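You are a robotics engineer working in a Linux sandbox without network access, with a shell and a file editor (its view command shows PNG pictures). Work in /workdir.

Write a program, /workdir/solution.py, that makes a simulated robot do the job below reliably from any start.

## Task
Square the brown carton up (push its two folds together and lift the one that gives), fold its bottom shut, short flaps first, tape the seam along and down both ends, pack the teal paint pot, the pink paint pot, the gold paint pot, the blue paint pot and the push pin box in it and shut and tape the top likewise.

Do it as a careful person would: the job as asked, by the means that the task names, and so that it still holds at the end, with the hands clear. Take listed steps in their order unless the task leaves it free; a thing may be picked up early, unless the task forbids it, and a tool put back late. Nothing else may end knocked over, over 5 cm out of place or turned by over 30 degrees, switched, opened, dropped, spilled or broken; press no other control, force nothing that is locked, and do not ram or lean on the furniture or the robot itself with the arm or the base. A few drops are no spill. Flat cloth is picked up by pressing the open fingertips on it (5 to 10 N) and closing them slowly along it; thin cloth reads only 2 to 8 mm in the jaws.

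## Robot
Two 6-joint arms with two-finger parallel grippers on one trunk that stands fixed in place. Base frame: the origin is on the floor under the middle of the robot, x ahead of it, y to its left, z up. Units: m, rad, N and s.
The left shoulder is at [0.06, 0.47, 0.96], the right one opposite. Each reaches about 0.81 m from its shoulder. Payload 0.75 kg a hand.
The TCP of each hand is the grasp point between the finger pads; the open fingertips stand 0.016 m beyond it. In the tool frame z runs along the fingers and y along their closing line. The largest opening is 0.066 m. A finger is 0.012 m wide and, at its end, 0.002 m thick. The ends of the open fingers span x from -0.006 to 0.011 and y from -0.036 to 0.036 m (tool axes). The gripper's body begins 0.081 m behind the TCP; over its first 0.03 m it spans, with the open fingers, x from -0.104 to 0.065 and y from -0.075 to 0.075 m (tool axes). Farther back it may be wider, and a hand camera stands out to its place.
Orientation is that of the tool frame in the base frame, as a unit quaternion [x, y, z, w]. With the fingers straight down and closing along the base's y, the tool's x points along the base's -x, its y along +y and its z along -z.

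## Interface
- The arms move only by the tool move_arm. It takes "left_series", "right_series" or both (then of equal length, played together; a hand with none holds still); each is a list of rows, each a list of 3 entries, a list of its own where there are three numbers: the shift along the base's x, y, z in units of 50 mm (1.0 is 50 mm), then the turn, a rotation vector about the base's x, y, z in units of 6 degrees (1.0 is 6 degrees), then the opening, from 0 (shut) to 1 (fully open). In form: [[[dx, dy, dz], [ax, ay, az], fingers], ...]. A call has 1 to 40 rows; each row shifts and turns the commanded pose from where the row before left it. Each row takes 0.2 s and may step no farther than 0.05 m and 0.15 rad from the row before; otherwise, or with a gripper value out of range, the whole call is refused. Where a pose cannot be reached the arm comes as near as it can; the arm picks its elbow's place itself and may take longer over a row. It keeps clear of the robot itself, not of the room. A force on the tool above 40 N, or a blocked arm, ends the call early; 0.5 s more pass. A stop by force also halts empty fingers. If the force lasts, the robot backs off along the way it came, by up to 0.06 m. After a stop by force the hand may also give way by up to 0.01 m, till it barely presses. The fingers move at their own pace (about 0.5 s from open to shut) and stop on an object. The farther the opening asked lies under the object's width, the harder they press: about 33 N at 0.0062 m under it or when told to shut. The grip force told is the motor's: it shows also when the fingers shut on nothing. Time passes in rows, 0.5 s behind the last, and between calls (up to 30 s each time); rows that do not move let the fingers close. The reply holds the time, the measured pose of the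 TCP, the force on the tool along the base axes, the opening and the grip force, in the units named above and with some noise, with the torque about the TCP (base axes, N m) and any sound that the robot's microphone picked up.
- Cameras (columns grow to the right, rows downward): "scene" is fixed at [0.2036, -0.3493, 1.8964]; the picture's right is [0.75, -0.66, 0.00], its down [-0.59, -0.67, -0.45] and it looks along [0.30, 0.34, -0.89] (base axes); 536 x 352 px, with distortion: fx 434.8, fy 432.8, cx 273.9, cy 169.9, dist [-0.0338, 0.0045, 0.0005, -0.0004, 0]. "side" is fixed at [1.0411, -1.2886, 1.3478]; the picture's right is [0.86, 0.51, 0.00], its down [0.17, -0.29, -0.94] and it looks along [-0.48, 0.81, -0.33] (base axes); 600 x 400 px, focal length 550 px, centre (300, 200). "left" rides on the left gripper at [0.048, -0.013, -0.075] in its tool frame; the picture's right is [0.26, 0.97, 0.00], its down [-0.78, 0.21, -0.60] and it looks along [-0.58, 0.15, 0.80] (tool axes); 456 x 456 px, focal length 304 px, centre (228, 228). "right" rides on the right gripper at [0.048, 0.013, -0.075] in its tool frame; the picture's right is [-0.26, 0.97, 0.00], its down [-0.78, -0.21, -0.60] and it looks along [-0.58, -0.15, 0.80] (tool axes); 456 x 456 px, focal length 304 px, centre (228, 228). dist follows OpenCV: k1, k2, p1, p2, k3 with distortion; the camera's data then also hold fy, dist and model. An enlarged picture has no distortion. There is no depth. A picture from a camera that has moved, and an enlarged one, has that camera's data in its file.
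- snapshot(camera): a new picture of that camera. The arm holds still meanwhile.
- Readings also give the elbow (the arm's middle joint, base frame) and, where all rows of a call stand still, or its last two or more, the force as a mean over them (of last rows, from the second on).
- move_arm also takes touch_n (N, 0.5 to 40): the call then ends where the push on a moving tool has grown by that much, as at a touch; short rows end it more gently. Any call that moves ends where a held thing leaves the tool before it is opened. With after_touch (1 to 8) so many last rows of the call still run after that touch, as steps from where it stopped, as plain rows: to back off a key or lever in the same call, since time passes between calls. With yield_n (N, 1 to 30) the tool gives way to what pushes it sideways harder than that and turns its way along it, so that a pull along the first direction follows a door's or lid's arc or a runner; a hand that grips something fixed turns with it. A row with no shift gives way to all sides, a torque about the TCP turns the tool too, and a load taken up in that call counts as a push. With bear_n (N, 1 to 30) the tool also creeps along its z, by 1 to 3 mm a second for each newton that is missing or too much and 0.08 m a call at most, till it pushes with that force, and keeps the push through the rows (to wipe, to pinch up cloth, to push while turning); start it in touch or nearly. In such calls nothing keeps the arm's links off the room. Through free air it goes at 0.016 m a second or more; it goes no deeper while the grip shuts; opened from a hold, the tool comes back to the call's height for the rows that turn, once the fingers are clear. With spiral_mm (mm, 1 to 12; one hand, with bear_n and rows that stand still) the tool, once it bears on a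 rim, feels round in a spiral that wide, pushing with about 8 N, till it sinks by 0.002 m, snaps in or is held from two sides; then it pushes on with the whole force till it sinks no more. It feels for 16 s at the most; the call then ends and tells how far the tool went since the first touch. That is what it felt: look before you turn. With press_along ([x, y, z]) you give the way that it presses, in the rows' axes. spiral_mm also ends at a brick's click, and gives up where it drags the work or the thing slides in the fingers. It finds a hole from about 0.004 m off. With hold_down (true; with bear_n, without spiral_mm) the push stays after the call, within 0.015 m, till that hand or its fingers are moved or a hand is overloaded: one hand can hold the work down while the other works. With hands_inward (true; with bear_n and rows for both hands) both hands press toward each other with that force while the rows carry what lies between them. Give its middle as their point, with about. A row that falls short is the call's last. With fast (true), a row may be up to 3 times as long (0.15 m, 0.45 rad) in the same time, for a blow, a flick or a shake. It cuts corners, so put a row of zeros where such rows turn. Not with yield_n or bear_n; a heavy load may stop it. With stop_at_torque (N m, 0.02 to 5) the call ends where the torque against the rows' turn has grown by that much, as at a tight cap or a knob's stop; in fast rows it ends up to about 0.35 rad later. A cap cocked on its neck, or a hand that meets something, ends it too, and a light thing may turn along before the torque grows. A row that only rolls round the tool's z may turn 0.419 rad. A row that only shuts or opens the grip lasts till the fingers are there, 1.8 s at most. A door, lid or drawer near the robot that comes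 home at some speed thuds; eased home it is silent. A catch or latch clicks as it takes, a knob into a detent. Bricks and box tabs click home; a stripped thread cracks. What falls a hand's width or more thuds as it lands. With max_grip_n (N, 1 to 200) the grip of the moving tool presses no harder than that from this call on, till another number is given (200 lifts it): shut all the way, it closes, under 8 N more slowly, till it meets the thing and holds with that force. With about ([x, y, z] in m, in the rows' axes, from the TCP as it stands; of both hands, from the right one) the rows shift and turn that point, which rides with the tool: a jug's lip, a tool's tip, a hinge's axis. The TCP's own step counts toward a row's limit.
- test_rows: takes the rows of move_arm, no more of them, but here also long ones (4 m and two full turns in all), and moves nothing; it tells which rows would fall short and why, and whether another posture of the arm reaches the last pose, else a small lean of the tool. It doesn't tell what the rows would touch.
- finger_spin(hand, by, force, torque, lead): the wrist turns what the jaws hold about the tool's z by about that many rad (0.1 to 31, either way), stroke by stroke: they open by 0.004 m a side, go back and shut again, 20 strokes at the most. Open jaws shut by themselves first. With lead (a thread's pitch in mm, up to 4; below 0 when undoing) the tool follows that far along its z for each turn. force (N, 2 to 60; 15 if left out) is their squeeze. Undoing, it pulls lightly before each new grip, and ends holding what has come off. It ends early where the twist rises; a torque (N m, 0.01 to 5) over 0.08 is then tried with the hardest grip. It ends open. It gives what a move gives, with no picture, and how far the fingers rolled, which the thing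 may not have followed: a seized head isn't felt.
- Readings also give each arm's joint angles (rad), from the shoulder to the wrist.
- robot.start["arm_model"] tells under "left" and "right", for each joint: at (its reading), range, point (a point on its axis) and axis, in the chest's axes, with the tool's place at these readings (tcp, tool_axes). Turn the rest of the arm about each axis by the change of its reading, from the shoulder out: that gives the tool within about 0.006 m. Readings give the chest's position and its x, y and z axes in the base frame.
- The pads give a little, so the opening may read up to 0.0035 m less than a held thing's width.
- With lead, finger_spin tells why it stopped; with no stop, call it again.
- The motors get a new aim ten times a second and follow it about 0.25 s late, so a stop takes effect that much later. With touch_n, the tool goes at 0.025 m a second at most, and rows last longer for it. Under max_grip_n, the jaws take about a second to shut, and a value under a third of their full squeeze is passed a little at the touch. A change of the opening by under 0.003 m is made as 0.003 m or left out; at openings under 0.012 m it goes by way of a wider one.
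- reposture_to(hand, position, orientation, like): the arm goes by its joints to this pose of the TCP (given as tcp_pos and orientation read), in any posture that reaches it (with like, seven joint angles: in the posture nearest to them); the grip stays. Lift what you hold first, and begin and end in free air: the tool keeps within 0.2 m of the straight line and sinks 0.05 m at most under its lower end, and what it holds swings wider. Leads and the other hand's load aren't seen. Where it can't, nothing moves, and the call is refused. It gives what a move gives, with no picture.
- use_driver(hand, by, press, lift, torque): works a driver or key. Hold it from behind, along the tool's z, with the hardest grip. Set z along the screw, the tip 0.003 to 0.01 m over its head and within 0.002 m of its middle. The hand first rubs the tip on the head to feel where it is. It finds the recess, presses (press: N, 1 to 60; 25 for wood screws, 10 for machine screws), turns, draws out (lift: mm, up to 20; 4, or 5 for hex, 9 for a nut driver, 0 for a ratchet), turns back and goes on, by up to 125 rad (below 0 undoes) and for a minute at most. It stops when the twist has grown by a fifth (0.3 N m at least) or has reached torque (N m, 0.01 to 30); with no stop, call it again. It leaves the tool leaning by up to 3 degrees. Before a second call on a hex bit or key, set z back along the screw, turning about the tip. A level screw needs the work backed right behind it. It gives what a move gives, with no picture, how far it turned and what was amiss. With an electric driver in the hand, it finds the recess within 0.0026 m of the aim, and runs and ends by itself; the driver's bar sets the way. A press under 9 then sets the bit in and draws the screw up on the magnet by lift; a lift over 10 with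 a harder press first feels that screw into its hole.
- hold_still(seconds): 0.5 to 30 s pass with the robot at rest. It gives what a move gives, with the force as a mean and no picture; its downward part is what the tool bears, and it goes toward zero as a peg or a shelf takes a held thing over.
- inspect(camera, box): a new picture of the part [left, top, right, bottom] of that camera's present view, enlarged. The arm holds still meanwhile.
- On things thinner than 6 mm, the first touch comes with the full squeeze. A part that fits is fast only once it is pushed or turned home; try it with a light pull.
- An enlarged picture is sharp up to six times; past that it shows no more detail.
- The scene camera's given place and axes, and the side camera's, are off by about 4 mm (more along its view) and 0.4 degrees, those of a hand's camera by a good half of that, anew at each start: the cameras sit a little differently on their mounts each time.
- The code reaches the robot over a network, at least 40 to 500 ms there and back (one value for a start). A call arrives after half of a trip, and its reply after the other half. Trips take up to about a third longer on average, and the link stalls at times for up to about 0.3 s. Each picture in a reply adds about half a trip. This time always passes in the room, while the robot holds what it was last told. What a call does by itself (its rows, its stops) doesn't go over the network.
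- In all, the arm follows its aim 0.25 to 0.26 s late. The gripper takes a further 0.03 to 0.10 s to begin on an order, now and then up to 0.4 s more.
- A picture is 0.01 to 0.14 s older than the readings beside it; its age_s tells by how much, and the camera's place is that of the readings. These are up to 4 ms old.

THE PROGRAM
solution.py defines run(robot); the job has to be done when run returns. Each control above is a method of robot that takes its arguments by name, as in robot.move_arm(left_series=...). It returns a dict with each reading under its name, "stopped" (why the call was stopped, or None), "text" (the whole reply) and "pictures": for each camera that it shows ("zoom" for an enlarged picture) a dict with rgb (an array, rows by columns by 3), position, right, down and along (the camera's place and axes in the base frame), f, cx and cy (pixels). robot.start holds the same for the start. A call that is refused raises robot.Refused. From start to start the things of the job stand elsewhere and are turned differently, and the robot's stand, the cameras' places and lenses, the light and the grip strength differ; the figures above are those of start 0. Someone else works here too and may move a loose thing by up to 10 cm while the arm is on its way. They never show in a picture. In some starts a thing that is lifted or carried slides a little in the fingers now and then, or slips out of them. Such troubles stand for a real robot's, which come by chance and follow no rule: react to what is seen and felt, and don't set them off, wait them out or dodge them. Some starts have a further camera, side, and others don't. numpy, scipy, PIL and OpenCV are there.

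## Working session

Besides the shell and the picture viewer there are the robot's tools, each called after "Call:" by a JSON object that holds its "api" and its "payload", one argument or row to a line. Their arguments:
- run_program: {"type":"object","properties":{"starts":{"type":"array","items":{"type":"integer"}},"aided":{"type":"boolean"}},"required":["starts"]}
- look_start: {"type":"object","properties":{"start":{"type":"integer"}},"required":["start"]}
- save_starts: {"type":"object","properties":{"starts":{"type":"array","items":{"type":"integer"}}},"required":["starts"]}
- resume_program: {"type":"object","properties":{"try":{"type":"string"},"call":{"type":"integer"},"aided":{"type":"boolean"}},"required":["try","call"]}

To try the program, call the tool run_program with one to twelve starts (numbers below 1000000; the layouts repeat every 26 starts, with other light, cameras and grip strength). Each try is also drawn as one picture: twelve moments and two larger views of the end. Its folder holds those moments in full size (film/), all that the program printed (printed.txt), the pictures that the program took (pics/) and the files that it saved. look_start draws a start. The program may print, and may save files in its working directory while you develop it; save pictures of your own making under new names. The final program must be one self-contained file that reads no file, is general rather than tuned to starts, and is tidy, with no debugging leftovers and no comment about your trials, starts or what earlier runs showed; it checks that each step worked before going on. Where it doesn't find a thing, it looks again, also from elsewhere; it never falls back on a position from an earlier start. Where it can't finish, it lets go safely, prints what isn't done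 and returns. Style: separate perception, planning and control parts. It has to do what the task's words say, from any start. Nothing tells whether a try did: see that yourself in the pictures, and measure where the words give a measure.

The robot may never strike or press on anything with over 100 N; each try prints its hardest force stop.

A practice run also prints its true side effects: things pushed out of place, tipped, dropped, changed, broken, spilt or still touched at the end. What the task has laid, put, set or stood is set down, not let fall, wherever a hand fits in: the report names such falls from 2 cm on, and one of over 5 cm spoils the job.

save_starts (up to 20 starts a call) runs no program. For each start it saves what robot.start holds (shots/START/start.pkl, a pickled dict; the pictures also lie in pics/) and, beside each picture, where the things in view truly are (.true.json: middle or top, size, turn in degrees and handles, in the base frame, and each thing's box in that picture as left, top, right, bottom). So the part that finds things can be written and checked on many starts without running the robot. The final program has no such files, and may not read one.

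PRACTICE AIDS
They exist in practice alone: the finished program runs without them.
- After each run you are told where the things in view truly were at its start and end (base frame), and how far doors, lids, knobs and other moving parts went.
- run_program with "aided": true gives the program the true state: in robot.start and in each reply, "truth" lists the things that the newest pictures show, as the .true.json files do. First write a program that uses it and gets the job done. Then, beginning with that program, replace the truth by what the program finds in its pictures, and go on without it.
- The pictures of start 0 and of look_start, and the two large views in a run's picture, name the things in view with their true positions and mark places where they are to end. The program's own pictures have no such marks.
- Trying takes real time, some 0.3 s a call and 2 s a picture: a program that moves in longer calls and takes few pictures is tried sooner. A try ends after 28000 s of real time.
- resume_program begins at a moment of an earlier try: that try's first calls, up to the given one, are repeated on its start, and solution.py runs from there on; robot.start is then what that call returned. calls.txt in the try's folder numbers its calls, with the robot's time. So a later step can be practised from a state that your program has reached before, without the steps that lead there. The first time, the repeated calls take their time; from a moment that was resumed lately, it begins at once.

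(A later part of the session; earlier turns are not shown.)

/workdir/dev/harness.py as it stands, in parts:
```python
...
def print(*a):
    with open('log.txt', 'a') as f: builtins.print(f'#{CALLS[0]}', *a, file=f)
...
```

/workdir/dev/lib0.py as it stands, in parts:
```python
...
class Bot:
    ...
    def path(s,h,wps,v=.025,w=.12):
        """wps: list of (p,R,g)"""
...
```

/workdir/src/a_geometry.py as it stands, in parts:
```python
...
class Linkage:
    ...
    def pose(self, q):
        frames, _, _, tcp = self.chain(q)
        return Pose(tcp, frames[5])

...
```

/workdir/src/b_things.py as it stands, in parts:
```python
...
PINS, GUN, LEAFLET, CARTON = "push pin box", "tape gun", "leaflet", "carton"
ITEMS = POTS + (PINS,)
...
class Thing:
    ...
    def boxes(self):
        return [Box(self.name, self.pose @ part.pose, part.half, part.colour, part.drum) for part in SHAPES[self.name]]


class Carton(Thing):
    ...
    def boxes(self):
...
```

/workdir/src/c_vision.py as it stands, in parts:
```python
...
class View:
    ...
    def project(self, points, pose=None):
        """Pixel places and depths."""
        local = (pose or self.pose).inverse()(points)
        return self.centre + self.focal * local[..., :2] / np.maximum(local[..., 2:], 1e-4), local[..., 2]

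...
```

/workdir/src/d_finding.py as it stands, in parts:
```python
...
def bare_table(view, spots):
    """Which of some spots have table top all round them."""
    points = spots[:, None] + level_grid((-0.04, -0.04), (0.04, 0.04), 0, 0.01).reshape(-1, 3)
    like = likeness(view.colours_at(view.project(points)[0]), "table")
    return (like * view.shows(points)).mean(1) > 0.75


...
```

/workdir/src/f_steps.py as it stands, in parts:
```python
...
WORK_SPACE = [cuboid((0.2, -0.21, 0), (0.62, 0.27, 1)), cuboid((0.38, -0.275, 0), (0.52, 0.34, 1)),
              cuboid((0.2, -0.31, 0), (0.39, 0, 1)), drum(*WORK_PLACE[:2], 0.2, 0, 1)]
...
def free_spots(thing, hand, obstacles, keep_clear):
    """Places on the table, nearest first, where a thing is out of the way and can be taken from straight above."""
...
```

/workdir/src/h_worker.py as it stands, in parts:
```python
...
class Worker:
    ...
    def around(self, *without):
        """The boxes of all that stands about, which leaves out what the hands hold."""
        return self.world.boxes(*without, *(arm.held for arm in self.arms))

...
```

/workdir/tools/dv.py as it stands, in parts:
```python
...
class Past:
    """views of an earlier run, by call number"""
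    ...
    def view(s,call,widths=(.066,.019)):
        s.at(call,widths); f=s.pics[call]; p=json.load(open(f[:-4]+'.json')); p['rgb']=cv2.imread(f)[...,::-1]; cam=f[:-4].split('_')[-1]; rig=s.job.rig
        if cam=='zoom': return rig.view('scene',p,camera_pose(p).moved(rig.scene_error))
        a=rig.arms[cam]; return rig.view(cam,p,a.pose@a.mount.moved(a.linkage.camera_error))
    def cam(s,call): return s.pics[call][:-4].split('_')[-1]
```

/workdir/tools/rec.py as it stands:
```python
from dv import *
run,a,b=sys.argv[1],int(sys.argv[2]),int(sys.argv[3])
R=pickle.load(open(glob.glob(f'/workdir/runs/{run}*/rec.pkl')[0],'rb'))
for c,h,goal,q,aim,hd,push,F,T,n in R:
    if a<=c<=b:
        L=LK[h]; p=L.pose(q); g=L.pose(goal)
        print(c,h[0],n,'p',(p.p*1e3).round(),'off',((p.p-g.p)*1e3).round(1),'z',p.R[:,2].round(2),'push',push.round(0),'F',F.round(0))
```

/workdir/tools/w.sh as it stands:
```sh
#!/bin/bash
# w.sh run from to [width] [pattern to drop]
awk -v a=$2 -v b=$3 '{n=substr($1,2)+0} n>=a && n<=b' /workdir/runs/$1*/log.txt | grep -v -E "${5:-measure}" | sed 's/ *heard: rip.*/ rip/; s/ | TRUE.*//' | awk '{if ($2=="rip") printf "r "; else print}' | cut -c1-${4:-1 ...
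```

```bash
cd /workdir && tail -22 runs/164_start184/log.txt | cut -c1-170; python3 tools/rec.py 164_start187 92 126 | cut -c1-130
```

```text
    ways, steady = plan(), False
                   ~~~~^^
  File "solution.py", line 2029, in plan
    away = best_way(room.carrying(load), shifting_ways(thing, down[-1], spots, others), arm.goal, rolls=AS_GIVEN)
  File "solution.py", line 970, in best_way
    return next((way for _, way in ranked_ways(room, ways, start, least, rolls, 1)), None)
                                   ~~~~~~~~~~~^^^^^^^^^^^^^^^^^^^^^^^^^^^^^^^^^^^^
  File "solution.py", line 950, in ranked_ways
    for (cost, poses), roll in itertools.product(sorted(ways, key=lambda way: way[0]), rolls):
                                                 ~~~~~~^^^^^^^^^^^^^^^^^^^^^^^^^^^^^^
  File "solution.py", line 1088, in shifting_ways
    free = Boxes(obstacles).distance(lines).min((0, 2)) > 0.04
           ~~~~~~~~~~~~~~~~~~~~~~~~~^^^^^^^
  File "solution.py", line 155, in distance
    over = np.abs(self.local(points))
                  ~~~~~~~~~~^^^^^^^^
  File "solution.py", line 151, in local
    return flat.reshape(points.shape[:-1] + (-1, 3)) - np.einsum("bi,bij->bj", self.p, self.R)
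           ~~~~~~~~~~~~^^^^^^^^^^^^^^^^^^^^^^^^^^^^^
ValueError: cannot reshape array of size 0 into shape (12,0,newaxis,3)

#607 end, cpu 50.4 TRUE 
92 l 1 p [462. 220. 853.] off [-1.  -0.3  2.6] z [-0.07 -0.19 -0.98] push [0. 0. 0.] F [-5.  1. -1.]
92 r 1 p [ 411. -175.  841.] off [-1.9 -1.6  0.2] z [ 0.08  0.6  -0.8 ] push [0. 0. 0.] F [ 4.  1. -4.]
93 l 1 p [462. 220. 849.] off [-1.1  0.5 -1.6] z [-0.08 -0.18 -0.98] push [0. 0. 0.] F [-8.  4.  1.]
93 r 1 p [ 414. -174.  841.] off [ 0.6 -0.4  0.4] z [ 0.09  0.6  -0.8 ] push [0. 0. 0.] F [-6. -4.  2.]
94 l 1 p [463. 220. 850.] off [-0.5  0.2 -1.1] z [-0.08 -0.19 -0.98] push [0. 0. 0.] F [-6.  3.  1.]
95 l 8 p [464. 220. 759.] off [ 0.2  0.8 -1.7] z [-0.07 -0.19 -0.98] push [0. 0. 0.] F [ 1. -1.  2.]
95 r 8 p [ 411. -174.  754.] off [0.6 0.5 3.8] z [ 0.07  0.6  -0.79] push [0. 0. 0.] F [-9. -8. 13.]
96 l 2 p [465. 220. 758.] off [ 2.6  8.  -3. ] z [-0.08 -0.18 -0.98] push [-0. -0. -2.] F [-7.  7.  7.]
96 r 2 p [ 412. -173.  754.] off [ 0.4 -7.   3.6] z [ 0.07  0.61 -0.79] push [-0. -0. -2.] F [-16. -14.  22.]
97 l 4 p [466. 220. 758.] off [ 2.9  7.8 -2.7] z [-0.07 -0.18 -0.98] push [-0. -0. -7.] F [ 2.  2. 12.]
98 r 4 p [ 408. -159.  754.] off [-4.   7.7  4.4] z [ 0.07  0.61 -0.79] push [ 1.  5. -2.] F [-5. -3.  1.]
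99 r 1 p [ 409. -158.  754.] off [-3.1  3.9  5.5] z [ 0.07  0.61 -0.79] push [ 1.  5. -2.] F [-10. -12.  15.]
100 l 4 p [466. 220. 758.] off [ 3.2  8.1 -2.6] z [-0.07 -0.18 -0.98] push [-1. -9. -7.] F [-4. 13.  5.]
100 r 4 p [ 413. -159.  754.] off [0.2 3.1 5.7] z [ 0.08  0.61 -0.79] push [ 1.  9. -1.] F [ -6. -12.   4.]
101 l 3 p [466. 218. 758.] off [ 3.5  6.2 -2.5] z [-0.07 -0.18 -0.98] push [ -2. -15.  -7.] F [-4. 18.  3.]
101 r 3 p [ 416. -159.  766.] off [2.8 1.6 3. ] z [ 0.08  0.61 -0.79] push [ 2. 15. -0.] F [ -0. -14.  -4.]
102 l 5 p [465. 217. 758.] off [ 2.3  4.6 -2.5] z [-0.07 -0.18 -0.98] push [ -2. -15.  -7.] F [ 3. 14.  0.]
102 r 5 p [ 417. -157.  788.] off [ 3.5 -0.3  4.1] z [ 0.08  0.61 -0.79] push [ 2. 15. -0.] F [ -2. -14.  -4.]
103 l 7 p [465. 217. 758.] off [ 2.4  3.3 -2.4] z [-0.07 -0.19 -0.98] push [-1. -9. -7.] F [8. 5. 4.]
103 r 7 p [ 420. -147.  817.] off [ 3.8 -1.4  4.1] z [ 0.09  0.61 -0.79] push [ 1.  9. -0.] F [ -1. -10.  -3.]
104 l 8 p [465. 216. 759.] off [ 2.1  1.9 -2.2] z [-0.07 -0.19 -0.98] push [-0. -3. -7.] F [4. 1. 4.]
104 r 8 p [ 421. -130.  844.] off [ 2.  -5.3  0.3] z [ 0.09  0.6  -0.79] push [ 0.  3. -0.] F [-1. -5. -4.]
106 l 10 p [465. 216. 760.] off [ 2.3  4.3 -1.1] z [-0.08 -0.18 -0.98] push [0. 0. 0.] F [-3.  2. -4.]
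106 r 10 p [ 409. -164.  754.] off [-3.  -2.   3.7] z [ 0.07  0.61 -0.79] push [0. 0. 0.] F [-4. -2.  6.]
107 l 4 p [468. 240. 789.] off [ 1.6 -0.6 -1.4] z [-0.07 -0.19 -0.98] push [0. 0. 0.] F [ 8. -4. -4.]
107 r 4 p [ 407. -213.  761.] off [ 0.9 -1.4  0.5] z [ 0.07  0.6  -0.8 ] push [0. 0. 0.] F [ 5.  3. -6.]
111 l 4 p [464. 224. 849.] off [-1.3  0.2 -1.7] z [-0.08 -0.18 -0.98] push [0. 0. 0.] F [ 0.  1. -4.]
112 r 9 p [ 412. -170.  840.] off [-0.8 -1.8 -1.3] z [ 0.08  0.53 -0.84] push [0. 0. 0.] F [-0. -1. -4.]
116 l 1 p [464. 224. 851.] off [-0.6 -0.4  0. ] z [-0.07 -0.18 -0.98] push [0. 0. 0.] F [ 3. -2. -4.]
116 r 1 p [ 411. -169.  840.] off [-1.1 -1.5 -1. ] z [ 0.08  0.54 -0.84] push [0. 0. 0.] F [ 1.  1. -4.]
117 l 8 p [461. 223. 760.] off [-4.  -0.6 -0.6] z [-0.08 -0.18 -0.98] push [0. 0. 0.] F [-2.  1.  3.]
117 r 8 p [ 409. -168.  755.] off [-1.1 -0.3  3.6] z [ 0.07  0.53 -0.84] push [0. 0. 0.] F [-8. -8. 10.]
118 l 2 p [462. 218. 759.] off [-2.1  1.8 -1.8] z [-0.08 -0.18 -0.98] push [-0. -0. -2.] F [-8.  4.  2.]
118 r 2 p [ 412. -167.  755.] off [ 1.  -6.6  4. ] z [ 0.08  0.53 -0.84] push [-0. -0. -2.] F [-15. -13.  18.]
119 l 4 p [462. 219. 758.] off [-2.5  2.7 -2.5] z [-0.08 -0.18 -0.98] push [-0. -0. -7.] F [-1.  1. 11.]
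120 r 4 p [ 408. -153.  756.] off [-3.5  6.6  4.8] z [ 0.07  0.54 -0.84] push [ 1.  5. -2.] F [-2. -1. -0.]
121 r 1 p [ 408. -153.  755.] off [-4.   3.8  5.1] z [ 0.07  0.54 -0.84] push [ 1.  5. -2.] F [-8. -7. 10.]
122 l 4 p [462. 218. 759.] off [-2.6  1.2 -2. ] z [-0.08 -0.18 -0.98] push [-1. -9. -7.] F [-7. 12.  2.]
122 r 4 p [ 410. -149.  757.] off [-2.   7.1  7.1] z [ 0.08  0.54 -0.84] push [ 1.  9. -1.] F [-1. -4. -1.]
123 l 3 p [462. 215. 760.] off [-2.5 -1.5 -1. ] z [-0.08 -0.19 -0.98] push [ -2. -15.  -7.] F [-4. 14. -1.]
123 r 3 p [ 411. -148.  771.] off [-0.9  7.4  6.9] z [ 0.08  0.54 -0.84] push [ 2. 15. -0.] F [ -2. -11.  -2.]
124 l 5 p [454. 200. 761.] off [-10.7 -17.3   0.1] z [-0.09 -0.2  -0.98] push [ -2. -15.  -7.] F [-4.  7. -1.]
124 r 5 p [ 410. -137.  795.] off [-3.5 14.  10.4] z [ 0.08  0.55 -0.83] push [ 2. 15. -0.] F [-1. -5. -3.]
125 l 7 p [453. 202. 758.] off [-11.4 -16.1  -2.3] z [-0.08 -0.19 -0.98] push [-1. -9. -7.] F [ 2. -0.  0.]
125 r 7 p [ 410. -130.  818.] off [-5.6  9.7  3.9] z [ 0.08  0.55 -0.83] push [ 1.  9. -0.] F [ 0. -2. -4.]
```

```bash
cd /workdir && sed -n 1,110p src/f_steps.py; cat src/k_run.py
```

```text
# ======================================================================================
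# Planning: the hands' ways for each step
# ======================================================================================

FLAT_PLACE = (0.445, 0.10, rad(-96))        # x, y and yaw of the carton while it is squared,
STAND_PLACE = (0.42, -0.02, rad(-90))       # while it is stood up,
FOLD_PLACE = (0.405, -0.02, rad(-58))       # while its short flaps are folded,
WORK_PLACE = (0.422, -0.052, rad(-32))      # while it is shut and taped,
TURN_PLACE = (0.41, -0.02, rad(70))         # halfway through being turned round,
PACK_PLACE = (0.39, 0.0, 0.0)               # and while it is packed
WORK_SPACE = [cuboid((0.2, -0.21, 0), (0.62, 0.27, 1)), cuboid((0.38, -0.275, 0), (0.52, 0.34, 1)),
              cuboid((0.2, -0.31, 0), (0.39, 0, 1)), drum(*WORK_PLACE[:2], 0.2, 0, 1)]
SQUARING = np.radians([2, 8, 16, 28, 42, 56, 70, 86])
HUNG_CORNER = rad(35)
ROLLED = rad(58)
COVERING = rad(25)                  # a long flap at this angle keeps the short ones down
FOLDED = rad(41)                    # and at this one it lies under a finger that comes down beside the seam
FOLD_OPENING, RAISE_OPENING, PINCH_OPENING, ROLL_OPENING = 0.046, 0.056, 0.04, 0.03


def leaning(toward, angle):
    """The way down, leant toward a level direction."""
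    return -UP * math.cos(angle) + toward * math.sin(angle)


def fingertips(point, axes):
    """The tool's pose with the middle of its fingertips at a point."""
    return Pose(point - axes[:, 2] * FINGERTIP, axes)


def backed(pose, by):
    return pose.shifted(-pose.R[:, 2] * by)


def pokes(leans=(0, 15, 30)):
    """Orientations of the tool for pressing down with shut fingers, each with its cost."""
    for lean in leans:
        for azimuth, roll in itertools.product(degrees(0, 360, 45) if lean else (0,), degrees(0, 180, 45)):
            yield lean / 60, tool_axes(leaning(heading(azimuth), rad(lean)), heading(roll))


def grasp(thing, lean, azimuth):
    """The tool's pose at the sides of a pot or the pin box, with the fingers leant toward an azimuth."""
    height = 0.029 if thing.name == PINS else 0.034
    return Pose(thing.pose.p + UP * height, tool_axes(leaning(heading(azimuth), lean), heading(azimuth + np.pi / 2)))


def grasp_ways(thing, lean, short=0.0):
    """Ways to a grasp. At the end of its reach, the hand may take a thing so far short of its middle."""
    for azimuth in thing.pose.yaw + (np.radians((-90, 90)) if thing.name == PINS else degrees(0, 360, 15)):
        grip = grasp(thing, lean, azimuth).shifted((UP * 0.25 - heading(azimuth)) * short)
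        yield 0, [backed(grip, 0.075 - 2 * short).shifted(UP * 3 * short), grip]


def free_spots(thing, hand, obstacles, keep_clear):
    """Places on the table, nearest first, where a thing is out of the way and can be taken from straight above."""
    spots = level_grid((0.33, -0.62), (0.62, 0.62), thing.pose.p[2], 0.025).reshape(-1, 3)
    middles = spots + UP * 0.02
    reach = np.linalg.norm((spots - SHOULDER[hand])[:, :2], axis=1)
    spots = spots[(reach < 0.56) & (Boxes(obstacles).distance(middles).min(1) > 0.075)
                  & (Boxes(keep_clear).distance(middles).min(1) > 0.05)]
    return spots[np.linalg.norm(spots - thing.pose.p, axis=1).argsort()]


def shifting_ways(thing, grip, spots, obstacles):
    """Ways to carry a thing from where it is gripped to one of some spots: just clear of the table where they are free."""
    lines = thing.pose.p + UP * 0.02 + (spots - thing.pose.p) * np.linspace(0.2, 1, 12)[:, None, None]
    free = Boxes(obstacles).distance(lines).min((0, 2)) > 0.04
    for lift, chosen in ((0.009, spots[free][:25]), (0.048, spots[:10])):
        for spot, angle in itertools.product(chosen, np.radians((0, -35, 35, -70, 70))):
            end = grip.turned(UP * angle, thing.pose.p).shifted(spot - thing.pose.p)
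            cost = np.linalg.norm(spot - thing.pose.p) * 4 + abs(angle) / 4 + lift * 30
            yield cost, [grip.shifted(UP * lift), end.shifted(UP * lift), end, backed(end, 0.06)]


def setting_ways(spots, hold):
    """Ways to set a held thing down on one of some spots."""
    for (rank, spot), yaw in itertools.product(enumerate(spots), degrees(0, 360, 30)):
        down = Pose.on_level(*spot, yaw) @ hold.inverse()
        yield rank / 12, [down.shifted(UP * 0.06), down, backed(down, 0.06)]


def sliding_ways(carton, goal, hand):
    """Ways to press on the flat carton and to take it along to its goal."""
    start = carton.wall_frame("front")
    spot = vec(-0.055 if hand == "left" else 0.2, BOARD, 0)
    gap = start.gap_to(goal.wall_frame("front"))
    for cost, axes in pokes():
        poses = [fingertips(start.moved(gap * share)(spot), axes) for share in np.linspace(0, 1, 5)]
        yield cost, [poses[0].shifted(UP * 0.1)] + poses + [poses[-1].shifted(UP * 0.05)]


def fold_way(carton, hand, slant):
    """A hand's way at its fold of the flat carton: above it, beside it, then against it at each angle of SQUARING."""
    front = carton.wall_frame("front")
    across, foot = front.R[:, 0], front.p - UP * BOARD
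    inward, poses = across if hand == "left" else -across, []
    for corner in SQUARING:
        if hand == "left":
            tilt, fold = max(rad(11), corner - rad(38)), foot - across * (HALF_LENGTH + BOARD * math.sin(corner))
        else:
            tilt, fold = slant, foot + across * (HALF_LENGTH + 0.151 * math.cos(corner) + BOARD * math.sin(corner))
            fold = fold + UP * max(0.151 * math.sin(corner) - 0.008, 0)
        tip = fold - inward * 0.006 * math.cos(tilt) + UP * 0.006 * math.sin(tilt)
        poses.append(fingertips(tip, tool_axes(leaning(inward, tilt), np.cross(UP, inward))))
    beside = poses[0].shifted(-inward * 0.008)
    return [beside.shifted(UP * 0.09), beside] + poses



def run(robot):
    job = Job(robot)
    steps = job.steps()
    try:
        while steps:
            steps[0][1]()
            print("done:", steps.pop(0)[0])
    except Exception as trouble:
        print(f"stopped, as {trouble}. Not done: {', '.join(what for what, _ in steps)}")
        try:
            job.back_off()
        except Trouble as further:
            print(f"the hands could not be cleared: {further}")
```

```bash
cd /workdir && cat src/g_control.py
```

```text
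# ======================================================================================
# Control: moving the arms and taking pictures
# ======================================================================================

FRICTION = vec(0.0052, 0.0108, 0.0075, 0.0022, 0.0017, 0.006)     # how far each joint trails its command
SOFTNESS = vec(0.010, 0.005, 0.005, 0.017, 0.012, 0.02)           # how far each joint gives, in rad per N m
ROW_SHIFT, ROW_TURN = 0.05, rad(6)
NO_PUSH = np.zeros(3)


class Blocked(Trouble):
    """A move ended early."""


def camera_pose(picture):
    return Pose(picture["position"], np.column_stack([picture["right"], picture["down"], picture["along"]]))


class Arm:
    """One arm: its readings, what it was last told, and how to tell it so that it gets where it should.

    `push` is the force that it is to exert at the point `contact` of the tool. `held` names what it holds and `hold`
    is that thing's pose in the tool frame; the balls `load` fill it, and its `weight` hangs at the point `centre`.
    """

    def __init__(self, hand, start):
        self.hand = hand
        self.nominal = self.linkage = Linkage(hand)
        self.read(start)
        self.mount = self.reading.inverse() @ camera_pose(start["pictures"][hand])
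        self.opening = min(self.width, FULL_OPENING)
        self.unload()
        self.rest()

    def unload(self):
        self.held, self.hold, self.load = None, None, NO_LOAD
        self.weight, self.centre, self.contact = 0.0, np.zeros(3), UP * FINGERTIP

    def take_up(self, name, hold):
        self.held, self.hold, self.load = name, hold, filling(Thing(name, hold).boxes())
        if name == GUN:
            self.weight, self.centre, self.contact = GUN_WEIGHT, hold(GUN_CENTRE), hold(ROLLER)

    def check_hold(self):
        if not fits_in(self.held, self.width):
            raise Trouble(f"the {self.held} is not in the {self.hand} hand")

    def read(self, reply):
        side, self.angles = -1 if self.hand == "left" else 1, list(reply[self.hand + "_joint angles"])
        self.q = np.delete(self.angles, 2) * (side, 1, 1, side, 1, side)
        self.reading = Pose(reply[self.hand + "_tcp_pos"], Rotation.from_quat(reply[self.hand + "_orientation"]).as_matrix())
        self.width, self.force = reply[self.hand + "_width"], vec(*reply[self.hand + "_wrist_force"])

    def rest(self):
        """Makes the arm's present place its goal."""
        self.goal, self.driven = self.q, self.q
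        self.heading, self.bias, self.push = np.zeros(6), np.zeros(6), NO_PUSH
        self.aim = self.aims_for([self.q], NO_PUSH)[0]

    @property
    def pose(self):
        return self.linkage.pose(self.q)

    @property
    def target(self):
        return self.linkage.pose(self.goal)

    @property
    def balls(self):
        return self.linkage.balls(self.q, self.width, self.load)

    def missing(self, way):
        """How far the point of contact trails its goal along a way, and the force that would make up for that."""
        lag = (self.target(self.contact) - self.pose(self.contact)) @ unit(way)
        return lag, lag / (SOFTNESS @ self.linkage.torques(self.goal, unit(way), self.target(self.contact)) ** 2)

    def aims_for(self, track, push):
        """The poses to command along a joint track while the push changes evenly, allowing for sag and friction."""
        aims = []
        for self.goal, self.push in zip(track, np.linspace(self.push, push, len(track) + 1)[1:]):
            tool = self.nominal.pose(self.goal)
            torques = (self.nominal.torques(self.goal, self.push, tool(self.contact))
                       + self.nominal.torques(self.goal, UP * self.weight, tool(self.centre)))
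            driven = self.goal + SOFTNESS * torques
            self.heading, self.driven = np.clip(self.heading + (driven - self.driven) / 0.003, -1, 1), driven
            aims.append(self.nominal.pose(driven - self.nominal.sag(self.goal) + FRICTION * self.heading + self.bias))
        return aims

    def rows_for(self, aims):
        rows = []
        for aim in aims:
            gap, self.aim = self.aim.gap_to(aim), aim
            rows.append([(gap[:3] / ROW_SHIFT).tolist(), (gap[3:] / ROW_TURN).tolist(), self.opening / FULL_OPENING])
        return rows


class Rig:
    """The robot's two arms and its cameras."""

    def __init__(self, robot):
        self.robot = robot
        self.arms = {hand: Arm(hand, robot.start) for hand in HANDS}
        self.left, self.right = (self.arms[hand] for hand in HANDS)
        self.scene, self.scene_error, self.gains = robot.start["pictures"]["scene"], np.zeros(6), {}

    def other(self, arm):
        return self.left if arm is self.right else self.right

    def spread(self):
        """How much farther apart the hands are than they were sent."""
        return np.linalg.norm(self.right.pose.p - self.left.pose.p) - np.linalg.norm(self.right.target.p - self.left.target.p)

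    def call(self, name, **arguments):
        try:
            reply = getattr(self.robot, name)(**arguments)
        except self.robot.Refused as refusal:
            raise Trouble(f"{name} was refused: {refusal}")
        for arm in self.arms.values():
            if arm.hand + "_tcp_pos" in reply:
                arm.read(reply)
        return reply

    def anchor(self):
        """Makes the robot's aims known, at the start and after a stop, by sending the arms to where they are."""
        for arm in self.arms.values():
            arm.rest()
            self.call("reposture_to", hand=arm.hand, position=arm.aim.p.tolist(), like=arm.angles,
                      orientation=Rotation.from_matrix(arm.aim.R).as_quat().tolist())

    def play(self, tracks, pushes=None, **options):
        """Plays joint tracks of equal length, one for each arm that moves, ending with the given pushes."""
        aims = {arm: [arm.aim] + arm.aims_for(track, (pushes or {}).get(arm, arm.push)) for arm, track in tracks.items()}
        rows = {arm: [] for arm in aims}
        for i in range(1, len(next(iter(aims.values())))):
            gaps = {arm: poses[i - 1].gap_to(poses[i]) for arm, poses in aims.items()}
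            parts = max(len(between(poses[i - 1], poses[i], 0.048, 0.145)) for poses in aims.values())
            for arm, poses in aims.items():
                rows[arm] += arm.rows_for([poses[i - 1].moved(gaps[arm] * (k + 1) / parts) for k in range(parts)])
        for first in range(0, len(next(iter(rows.values()))), 40):
            reply = self.call("move_arm", **{arm.hand + "_series": r[first:first + 40] for arm, r in rows.items()}, **options)
            short = [f"{key}: {value}" for key, value in reply.items() if "out of reach" in key]
            if reply["stopped"] or short:
                self.anchor()
                raise Blocked(reply["stopped"] or short[0])

    def follow(self, ways, step=0.015, step_angle=0.08, pushes=None):
        """Moves arms together on straight ways through their poses, of which each has equally many."""
        ways = {arm: [arm.target] + list(poses) for arm, poses in ways.items()}
        fine = {arm: [] for arm in ways}
        for i in range(1, len(next(iter(ways.values())))):
            parts = max(len(between(poses[i - 1], poses[i], step, step_angle)) for poses in ways.values())
            for arm, poses in ways.items():
                gap = poses[i - 1].gap_to(poses[i])
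                fine[arm] += [poses[i - 1].moved(gap * (k + 1) / parts) for k in range(parts)]
        tracks = {arm: arm.linkage.joints(poses) for arm, poses in fine.items()}
        for arm, track in tracks.items():
            if not (attainable(track) and np.abs(np.diff([arm.goal, *track], axis=0)).max() < 2.5):
                raise Trouble(f"the {arm.hand} arm cannot follow that way")
        self.play(tracks, pushes)

    def shift(self, arm, by, step=0.015):
        self.follow({arm: [arm.target.shifted(by)]}, step)

    def press(self, pushes, rows=4):
        """Changes the arms' pushes where they stand."""
        self.play({arm: [arm.goal] * rows for arm in pushes}, pushes)

    def bear(self, pushes, farthest=0.03):
        """Lets arms go on along their pushes until they truly exert them. Gives how far each went."""
        starts = {arm: arm.target.p for arm in pushes}
        self.press(pushes)
        for _ in range(8):
            ahead = {arm: max((arm.pose.p - arm.target.p) @ unit(push), 0) for arm, push in pushes.items()}
            if max(ahead.values()) < 0.0015:
                break
            if any(np.linalg.norm(arm.target.p - start) > farthest for arm, start in starts.items()):
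                raise Trouble("a hand met nothing to press on")
            self.follow({arm: [arm.target.shifted(unit(push) * ahead[arm])] for arm, push in pushes.items()}, 0.005)
        return {arm: arm.target.p - start for arm, start in starts.items()}

    def touch_down(self, arm):
        """Lowers a hand by small steps until it trails them, as it has met something, and rests it there."""
        free, force = arm.missing(-UP)[0], arm.force[2]
        for _ in range(14):
            self.shift(arm, -UP * 0.002)
            lag = arm.missing(-UP)[0]
            if lag > max(free, 0) + 0.003 or lag > free + 0.001 and arm.force[2] > force + 18:
                return self.follow({arm: [arm.target.shifted(UP * lag)]}, pushes={arm: -UP})
        raise Trouble("a hand met nothing to rest on")

    def drive(self, poses, ways, most):
        """Moves arms to poses against a resistance, pushing along some ways as hard as it takes. Gives the worst lag."""
        forces = {arm: np.linalg.norm(arm.push) for arm in poses}
        self.follow({arm: [pose] for arm, pose in poses.items()}, 0.006, pushes={arm: unit(ways[arm]) * forces[arm] for arm in poses})
        for _ in range(4):
            lacks = {arm: arm.missing(ways[arm]) for arm in poses}
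            worst = max(abs(lag) for lag, _ in lacks.values())
            changed = {arm: np.clip(forces[arm] + 0.8 * lack, 0, most) for arm, (_, lack) in lacks.items()}
            if worst < 0.0035 or all(abs(changed[arm] - forces[arm]) < 0.5 for arm in poses):
                break
            forces = changed
            self.press({arm: unit(ways[arm]) * forces[arm] for arm in poses}, 3)
        return worst

    def settle(self, *arms, within=0.0015):
        """Corrects arms in free air until they are where they were sent."""
        for _ in range(3):
            gaps = {arm: arm.pose.gap_to(arm.target) * (1, 1, 1, 0.1, 0.1, 0.1) for arm in arms}
            off = [arm for arm in arms if np.abs(gaps[arm]).max() > within]
            if not off:
                return
            for arm in off:
                error = arm.goal - arm.q
                arm.bias = np.clip(arm.bias + error * (error * arm.heading > 0), -0.03, 0.03)
                arm.heading = np.where(np.abs(error) > 0.002, np.sign(error), arm.heading)
            self.play({arm: [arm.goal] for arm in off})

    def grip(self, openings, force=200):
        """Opens or shuts grippers where they stand."""
        for arm, opening in openings.items():
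            arm.opening = opening
        self.play({arm: [arm.goal] * 2 for arm in openings}, max_grip_n=force)

    def wait(self, seconds):
        self.call("hold_still", seconds=seconds)

    def view(self, camera, picture, pose):
        """A view in true colours, with the parts of the robot that may hide things in it."""
        middles, radii = (np.concatenate(part) for part in zip(*(arm.linkage.balls(arm.q, arm.width) for arm in self.arms.values())))
        apart = np.linalg.norm(middles - pose.p, axis=1) > radii + 0.012
        hiding = middles[apart], radii[apart]
        if self.gains.get(camera) is None:
            self.gains[camera] = white_balance(View(picture, pose, hiding))
        return View(picture, pose, hiding, 1.0 if self.gains[camera] is None else self.gains[camera], 0.004 * (camera in HANDS))

    def hand_view(self, arm):
        picture = self.call("snapshot", camera=arm.hand)["pictures"][arm.hand]
        return self.view(arm.hand, picture, arm.pose @ arm.mount.moved(arm.linkage.camera_error))

    def scene_view(self, middle=None, radius=0.0):
        """The scene camera's whole picture, or an enlarged part round a point."""
        whole = View(self.scene, camera_pose(self.scene).moved(self.scene_error))
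        low, high = np.zeros(2), whole.size
        if middle is not None:
            pixel, depth = whole.project(middle)
            reach = max(radius * whole.focal / depth, 30)
            low, high = np.clip(pixel - reach, 0, whole.size - 40), np.clip(pixel + reach, 40, whole.size)
        picture = self.call("inspect", camera="scene", box=[int(v) for v in (*low, *high)])["pictures"]["zoom"]
        return self.view("scene", picture, camera_pose(picture).moved(self.scene_error))
```

```bash
cd /workdir && cat src/h_worker.py | sed -n 1,81p; sed -n 115,270p src/h_worker.py
```

```text
# ======================================================================================
# Control: getting about, and keeping track of things
# ======================================================================================

TURNS = {CARTON: degrees(-60, 61, 5), GUN: degrees(-180, 180, 10), LEAFLET: degrees(-12, 13, 3), PINS: degrees(-90, 90, 12)}
TABLE_MIDDLE, TABLE_REACH = (0.53, 0.0), (0.31, 0.68)


class Worker:
    """Moves the arms clear of what is known, and keeps that knowledge up to date."""

    def __init__(self, robot):
        self.rig, self.world = Rig(robot), World()
        self.left, self.right = self.arms = self.rig.left, self.rig.right

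    @property
    def carton(self):
        return self.world[CARTON]

    def around(self, *without):
        """The boxes of all that stands about, which leaves out what the hands hold."""
        return self.world.boxes(*without, *(arm.held for arm in self.arms))

    def hiding(self, name):
        """The boxes that may hide a thing in a view: those of all others, in the hands too."""
        held = [Thing(arm.held, arm.pose @ arm.hold) for arm in self.arms if arm.held not in (None, name)]
        return self.around(name) + [box for thing in held for box in thing.boxes()]

    def room(self, arm, opening=None, touching=(), without=(), beside=None):
        """What an arm has to keep clear of; `beside` are the balls of the other arm, unless that is to be left out."""
        return Room(arm.linkage, max(arm.opening, arm.width) if opening is None else opening,
                    self.around(*without), beside, arm.load, touching)

    def plan(self, arm, ways, opening=None, touching=(), without=(), beside=None, least=0.003, rolls=EITHER_ROLL):
        """The best of some ways for an arm."""
        way = best_way(self.room(arm, opening, touching, without, beside), ways, arm.goal, least, rolls)
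        if way is None:
            raise NoWay(f"the {arm.hand} hand has no way to go")
        return way

    def plan_both(self, ways, openings, touching=(), without=(), rolls=EITHER_ROLL):
        """The best ways for the two arms to follow together; `ways(hand)` gives those to choose from."""
        rooms = [self.room(arm, opening, touching, without) for arm, opening in zip(self.arms, np.broadcast_to(openings, 2))]
        pair = best_pair(rooms, [ways(hand) for hand in HANDS], [arm.goal for arm in self.arms], rolls=rolls)
        if pair is None:
            raise NoWay("the two hands have no ways to go together")
        return dict(zip(self.arms, pair))

    def travel(self, arm, goal, opening=None):
        """Takes an arm through free air to joint readings or to a pose."""
        goal = arm.linkage.joints([goal])[0] if isinstance(goal, Pose) else goal
        if not attainable(goal):
            raise NoWay(f"the {arm.hand} arm does not reach that far")
        if opening is not None:
            arm.opening = opening
        way = Route(self.room(arm, beside=self.rig.other(arm).balls), arm.goal, goal).find()
        track = [a + (b - a) * (1 - math.cos(t)) / 2 for a, b in zip(way, way[1:])
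                 for t in np.linspace(0, np.pi, int(np.abs((b - a) * (1.3, 1.3, 1.3, 1, 1, 0.8)).max() / 0.08) + 4)[1:]]
        arm.bias = np.zeros(6)
        self.rig.play({arm: track}, {arm: NO_PUSH})

    def reach(self, poses, openings):
        """Takes one or both arms to poses, in such an order that neither is in the other's way."""
        order = list(poses)
        if len(order) == 2:
            there = {arm: arm.linkage.balls(arm.linkage.joints([poses[arm]])[0], openings[arm]) for arm in order}
            gaps = {arm: ball_gap(there[arm], self.rig.other(arm).balls) for arm in order}
            order.sort(key=gaps.get, reverse=True)
            if gaps[order[0]] < min(0.025, ball_gap(*there.values()) - 0.008):
                self.park(order[1])
        for arm in order:
            self.travel(arm, poses[arm], openings[arm])

    def park(self, *arms):
        for arm in arms or self.arms:
            goal = arm.linkage.joints([Pose((0.3, math.copysign(0.62, SHOULDER[arm.hand][1]), 1.05), tool_axes(-UP, EY))])[0]
            if np.abs(goal - arm.goal).max() > 0.05:
                self.travel(arm, goal)


    def survey(self):
        """Finds the carton, learns the arms' and cameras' errors on it, then finds everything else."""
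        self.spot(self.rig.scene_view(), LEAFLET, (0.68, 0), (0.14, 0.3))
        self.rig.anchor()
        self.park()
        self.rig.gains.clear()
        for attempt in range(3):
            self.search(CARTON)
            if self.learn_errors(attempt):
                break
        else:
            raise Trouble("the cameras do not agree on the carton's place")
        view = self.rig.scene_view()
        self.spot(view, LEAFLET, (0.68, 0), (0.14, 0.3))
        for name in [name for name in ITEMS + (GUN,) if not self.spot(view, name)]:
            self.search(name)

    def learn_errors(self, seed):
        carton, shots = self.world[CARTON], []
        for arm in self.arms:
            room = self.room(arm)
            places = viewpoints(room, arm.mount, carton.pose.p, 0.375, 600, seed=seed)
            places = places[room.balls(places)[0][..., 2].min(1) > self.world.table + 0.11]
            for q in spread_out(places, 5, arm.goal):
                self.travel(arm, q)
                shots.append((self.rig.hand_view(arm), arm.hand, arm.q, arm.mount))
            self.park(arm)
        (carton, table, scene_error, linkages), fit = calibrate(carton, self.world.table,
                                                                self.rig.scene_view(carton.pose.p, 0.3), shots)
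        print(f"calibrated: {fit.share:.0%} of {fit.seen} edge points agree")
        if fit.share < 0.75:
            return False
        self.world.table, self.rig.scene_error = table, scene_error
        self.world.put(carton)
        for arm in self.arms:
            arm.linkage = linkages[arm.hand]
        return True

    def recognise(self, views, guesses, reach, corner=0.0, flaps=None):
        """Fits a thing to views, as the best of some guesses, else sought within a reach of them. Gives whether it was found."""
        name, found = guesses[0].name, None
        bar = 0.6 if name == CARTON else 0.5
        for seeking in (False, True):
            if seeking:
                turns = degrees(-40, 41, 10) if name not in POTS else (0,)
                guesses = [max((locate(view, guess, guess.pose.p[:2], (reach, reach), turns) for view in views),
                               key=lambda match: match[1])[0]
                           for guess in guesses]
            fits = [measure(views, guess, self.hiding(name), guess.slips(0.008, 0.08), corner, flaps) for guess in guesses]
            thing, fit = max(fits, key=lambda fitted: fitted[1].share * (fitted[1].seen > 12))
            if fit.share > bar and fit.seen > 12:
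                found, bar = self.world.put(thing), fit.share + 0.15
            if bar > 0.85:
                break
        return found is not None

    def views_of_carton(self):
        """Views from both sides with the hands' cameras, and from the scene camera once the hands are out of its way."""
        views, middle = [], self.carton.pose.p
        for arm, side in zip(self.arms, (-EY, EY)):
            views.append(self.glance(arm, middle, 0.38, 0.15, leaning(side, rad(25)), wobble=0.012))
            self.park(arm)
        return [view for view in views if view] + [self.rig.scene_view(middle, 0.32)]

    def glimpse(self, name, *arms, views=None, corner=0.0, flaps=None, or_else=()):
        """Measures a thing anew with some hands' cameras from where they are, or in given views. Gives whether it was found.

        `corner` and `flaps` tell how far these may have changed on the carton; `or_else` are other states it may be in.
        """
        if views is None:
            views = [self.rig.hand_view(arm) for arm in arms]
            if name == CARTON or not arms:
                views.append(self.rig.scene_view(self.world[name].pose.p, 0.3 if arms else 0.4))
        return self.recognise(views, [self.world[name], *or_else], 0.14, corner, flaps)

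    def look_again(self, name, *arms, **loose):
        """Like glimpse, but if the thing is not found so, those hands get out of the way and it is sought."""
        if not self.glimpse(name, *arms, **loose):
            self.park(*arms)
            if not self.glimpse(name, **loose):
                if name != CARTON:
                    self.search(name)
                elif not self.glimpse(name, views=self.views_of_carton(), **loose):
                    raise Trouble("the carton is not as it should be")
        return self.world[name]

    def upper_flaps(self, walls):
        return [self.carton.flaps[wall, self.carton.upper_end] for wall in walls]

    def read_flaps(self, views, walls):
        """Finds the angles of some upper flaps, however they may stand. Where in doubt, a flap is as it was."""
        for flap in ((wall, self.carton.upper_end) for wall in walls):
            guesses = [self.carton.changed(flaps={flap: angle})
                       for angle in (self.carton.flaps[flap], *np.radians((-20, 0, 25, 47, 68, 90)))]
            fits = [measure(views, guess, self.hiding(CARTON), guess.slips(0.002, 0.02), flaps={flap: 0.15}) for guess in guesses]
            self.world.put(max(fits, key=lambda fitted: fitted[1].merit(1.5) + 12 * (fitted is fits[0]))[0])

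    def take_stock(self):
        """Finds out in which state a mishap has left the carton, and how its upper flaps stand."""
        carton, (x, y, _), table = self.carton, self.carton.pose.p, self.world.table
        if abs(carton.pose.R[2, 2]) < 0.5:
            states = [carton.changed(corner=corner) for corner in np.radians((2, 32))]
            states.append(standing_carton(*STAND_PLACE, table, HUNG_CORNER))
        elif carton.flaps["front", BOTTOM] < rad(20):
            states = [carton.changed(corner=corner) for corner in np.radians((35, 60, 88))]
        else:
            states = [upright_carton(x, y, PACK_PLACE[2], table)] * (carton.upper_end == BOTTOM)
        if abs(carton.pose.R[2, 2]) > 0.5:
            states += [carton.changed(flaps={(wall, carton.upper_end): long if wall in LONG_WALLS else short for wall in WALLS})
                       for short, long in np.radians(((0, 0), (88, 0), (88, 50)))]
        self.park()
        self.glimpse(CARTON, corner=0.1, or_else=states)
        views = self.views_of_carton()
        self.glimpse(CARTON, views=views, corner=0.1, or_else=states)
        if abs(self.carton.pose.R[2, 2]) > 0.5:
            self.read_flaps(views, LONG_WALLS * 2)
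            if max(self.upper_flaps(LONG_WALLS)) > COVERING:
                self.world.put(self.carton.changed(flaps={(wall, self.carton.upper_end): rad(88) for wall in SHORT_WALLS}))
            else:
                self.read_flaps(views, SHORT_WALLS)
        if not self.glimpse(CARTON, views=views, corner=0.03):
            self.look_again(CARTON, corner=0.03)

    def look_round(self):
        """Notes which of the small things on the table have been moved."""
        view = self.rig.scene_view()
        for name in [name for name in ITEMS + (GUN,) if name not in self.world.packed]:
            if not self.recognise([view], [self.world[name]], 0.14) and bare_table(view, self.world[name].pose.p[None])[0]:
                self.search(name)

    def look_inside(self, arm, name):
        """Measures a thing in the carton from straight above."""
        for seed in range(3):
            view = self.glance(arm, self.carton.floor.p, 0.3 + 0.03 * seed, 0.08, seed=seed)
            if view is not None and self.recognise([view], [self.world[name]], 0.1):
                return
        raise Trouble(f"the {name} cannot be seen in the carton")

    def approach(self, name, plan, openings, **loose):
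        """Brings hands to the beginnings of their ways to a thing, and gives the rest of these ways.

        `plan()` gives a way for each arm from what is known; it is asked again after a look from close by.
        """
        ways, steady = plan(), False
        for _ in range(5):
            self.reach({arm: way[0] for arm, way in ways.items()}, dict(zip(ways, np.broadcast_to(openings, 2).tolist())))
            if not steady:
                before = self.world[name].pose
                steady = np.abs(before.gap_to(self.look_again(name, *ways, **loose).pose) * (1, 1, 1, 0, 0, 0.1)).max() < 0.004
                ways = plan()
            if all(Route.span(arm.goal, arm.linkage.joints(way[:1])[0]) < 0.12 for arm, way in ways.items()):
                self.rig.follow({arm: way[:1] for arm, way in ways.items()})
                self.rig.settle(*ways)
                return {arm: way[1:] for arm, way in ways.items()}
        raise Trouble(f"the {name} does not keep its place")
```

```bash
cd /workdir && tools/w.sh 164_start184 560 607 150 "XXXX" | head -12; grep -A14 Traceback runs/164_start184/log.txt | grep -E "in [a-z_<>]+$" | cut -c1-100; for r in runs/16[34]_start*; do echo -n "$(basename $r) "; awk '/open_out/{p=1} /stand_up/{p=0} p&&/span/{printf "%s/%s ", $3, substr($5,4)}' $r/log.txt | cut -c1-150; echo; done
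```

```text
#567 > put_in pink paint pot
#583 hold 21.2 0.8 29.4 57.6 -138.7 -16.0 49.3 0
#594 > nudge pink paint pot
#605 > put_in gold paint pot
#606 > shift_item gold paint pot 
#607 Traceback (most recent call last):
#607 end, cpu 50.4 TRUE 
  File "solution.py", line 2375, in put_in
  File "solution.py", line 1901, in approach
  File "solution.py", line 2368, in pick
  File "solution.py", line 2793, in run
  File "solution.py", line 2895, in trial
  File "solution.py", line 2862, in all_steps
  File "solution.py", line 2426, in pack
  File "solution.py", line 1931, in persist
163_start156 8.3/2 -0.9/8 -2.0/17 -1.2/29 3.3/38 1.7/54 3.0/69 5.0/85 

163_start157 16.4/2 4.0/7 3.6/17 3.0/29 5.6/40 2.7/56 3.6/70 5.8/86 

163_start158 12.3/2 4.7/6 4.5/14 5.4/26 7.7/39 11.2/7 0.8/13 -1.6/22 -3.7/34 1.8/41 -0.4/56 0.5/68 2.2/51 

163_start159 4.9/2 1.2/7 0.4/16 -0.3/28 2.1/40 1.3/55 2.5/69 4.9/85 

163_start160 11.4/2 1.8/8 2.8/15 2.6/27 5.2/39 4.1/56 2.8/70 6.5/86 

163_start161 13.1/2 8.2/8 6.9/17 5.8/29 5.4/42 3.3/57 3.0/72 4.4/88 

163_start162 13.4/2 3.7/8 3.3/17 3.8/28 4.6/41 5.1/55 4.9/70 6.4/87 

163_start163 13.0/2 4.8/7 3.8/15 4.3/27 5.9/40 5.2/56 4.5/71 7.8/87 

163_start164 14.1/2 3.3/7 2.6/16 1.4/28 3.2/40 2.5/56 3.1/70 5.6/86 

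163_start165 11.7/2 5.0/7 4.8/15 5.1/26 7.6/39 12.2/7 -0.7/13 -3.1/22 -5.6/34 1.2/40 0.3/55 1.1/67 2.8/51 

163_start168 9.3/2 -1.6/7 -1.8/15 -0.7/27 3.5/38 2.0/54 4.0/68 5.7/86 

163_start169 11.1/2 1.5/6 1.7/15 2.0/26 5.3/39 3.7/55 5.0/70 6.6/86 

164_start166 15.5/2 6.6/7 5.0/16 4.1/28 4.8/41 2.7/57 3.4/71 4.1/88 

164_start167 18.2/2 6.3/6 5.4/15 5.0/28 6.5/40 7.1/55 6.6/70 9.1/86 

164_start170 13.3/2 5.1/7 3.9/15 3.2/27 4.8/40 3.8/55 2.8/71 4.8/87 

164_start182 6.0/2 -1.4/7 -1.9/15 -1.5/28 2.5/38 1.5/54 3.1/68 3.8/85 

164_start183 9.3/2 -0.1/7 0.1/16 -0.0/28 3.1/39 4.3/54 4.0/68 7.7/85 

164_start184 12.6/2 4.8/6 4.1/15 4.5/27 6.8/40 5.8/55 5.5/70 9.3/86 

164_start185 10.4/2 4.6/7 4.5/17 2.8/29 3.7/41 3.1/56 2.6/71 4.2/88 

164_start186 10.8/2 2.8/8 3.3/16 2.6/28 4.3/40 2.1/56 3.0/71 5.8/87 

164_start187 15.4/2 5.0/6 5.5/15 5.8/27 7.5/39 8.1/13 -8.6/20 -30.6/38 -24.9/36 6.2/15 -39.2/35 -44.8/36 -30.8/24 8.4/15 -35.8/33 -39.9/35 -29.4/25 8.1/15 -9.4/22 

164_start188 12.7/2 3.5/7 3.8/15 3.0/28 4.9/40 2.4/56 4.1/71 5.0/87 

164_start189 15.6/2 7.0/7 5.8/16 6.2/28 6.8/41 5.1/56 4.9/71 7.8/87 

164_start190 15.9/2 5.8/7 5.6/16 5.5/27 6.6/40 5.2/56 6.8/70 8.0/86 
```

```bash
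cd /workdir && python3 - <<'E'
import sys; sys.path.insert(0,'tools')
from dv import *
P=Past('164_start184','over'); J=P.job
c=max(k for k in P.pics if P.cam(k)=='zoom'); v=P.view(c,(.066,.066)); print(c, v.size)
th=J.world[ITEMS[2]]; print(th.name, th.pose.p, J.world[GUN].pose.p)
im=cv2.resize(np.clip(v.rgb[...,::-1]*255,0,255).astype('uint8'),None,fx=2,fy=2)
for hand,name in (('right',ITEMS[2]),('left',ITEMS[0])):
    th=J.world[name]
    sp=free_spots(th,hand,J.around(name)[2:],WORK_SPACE+th.boxes()); ok=bare_table(v,sp); print(hand,len(sp),ok.sum())
    for p,o in zip(v.project(sp)[0],ok): cv2.circle(im,tuple(int(x*2) for x in p),3,(0,255,0) if o else (0,0,255),-1)
cv2.imwrite('view/m.png',im)
E
grep -h "shift_item" runs/1[456]*_start{80,106,132,158,184}/log.txt | cut -c1-60 | sort | uniq -c | sort -k2.2n | head -20; grep -n "class World" -A40 src/b_things.py; grep -n "def local" -B12 -A14 src/a_geometry.py
```

```text
607 [536. 351.]
gold paint pot [ 0.681 -0.131  0.739] [ 0.567 -0.419  0.768]
right 62 0
left 84 61
      1     self.shift_item(name, WORK_SPACE + self.world[name].boxe
      1   File "solution.py", line 2034, in shift_item
      1 #510 > shift_item teal paint pot  | TRUE bB=90 bT=-23 fT=-22
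      1 #515 > shift_item teal paint pot  | TRUE bB=90 bT=-20 fT=-23
      1 #518 > shift_item teal paint pot  | TRUE bB=90 bT=-22 fT=-21
      1 #539 > shift_item teal paint pot  | TRUE bB=90 bT=-22 fT=-21
      1 #606 > shift_item gold paint pot  | TRUE 
      1 #615 > shift_item gold paint pot  | TRUE 
      1 #619 > shift_item gold paint pot  | TRUE 
      1 #634 > shift_item gold paint pot  | TRUE 
      1 #640 > shift_item teal paint pot  | TRUE bB=90 bT=-20 fT=-19
      1 #730 > shift_item gold paint pot  | TRUE 
      2 #36 > shift_item push pin box  | TRUE 
      3 #34 > shift_item push pin box  | TRUE 
136-
137-
138-class Boxes:
139-    """Many cuboids, for distances and lines of sight."""
140-
141-    def __init__(self, boxes):
142-        self.list = list(boxes)
143-        self.p = np.array([b.pose.p for b in self.list]).reshape(-1, 3)
144-        self.R = np.array([b.pose.R for b in self.list]).reshape(-1, 3, 3)
145-        self.half = np.array([b.half for b in self.list]).reshape(-1, 3)
146-        self.drum = np.array([b.drum for b in self.list], bool)
147-
148:    def local(self, points):
149-        """The points in each box's own frame: (..., boxes, 3)."""
150-        flat = points.reshape(-1, 3) @ self.R.transpose(1, 0, 2).reshape(3, -1)
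151-        return flat.reshape(points.shape[:-1] + (-1, 3)) - np.einsum("bi,bij->bj", self.p, self.R)
152-
153-    def distance(self, points):
154-        """Signed distance from each point to each box: (..., boxes)."""
155-        over = np.abs(self.local(points))
156-        over[..., self.drum, 0] = np.hypot(over[..., self.drum, 0], over[..., self.drum, 1])
157-        over[..., self.drum, 1] = -1
158-        over -= self.half
159-        outside = np.maximum(over, 0)
160-        return np.sqrt(np.einsum("...i,...i", outside, outside)) + np.minimum(over.max(-1), 0)
161-
162-    def pierced(self, eye, points):
```

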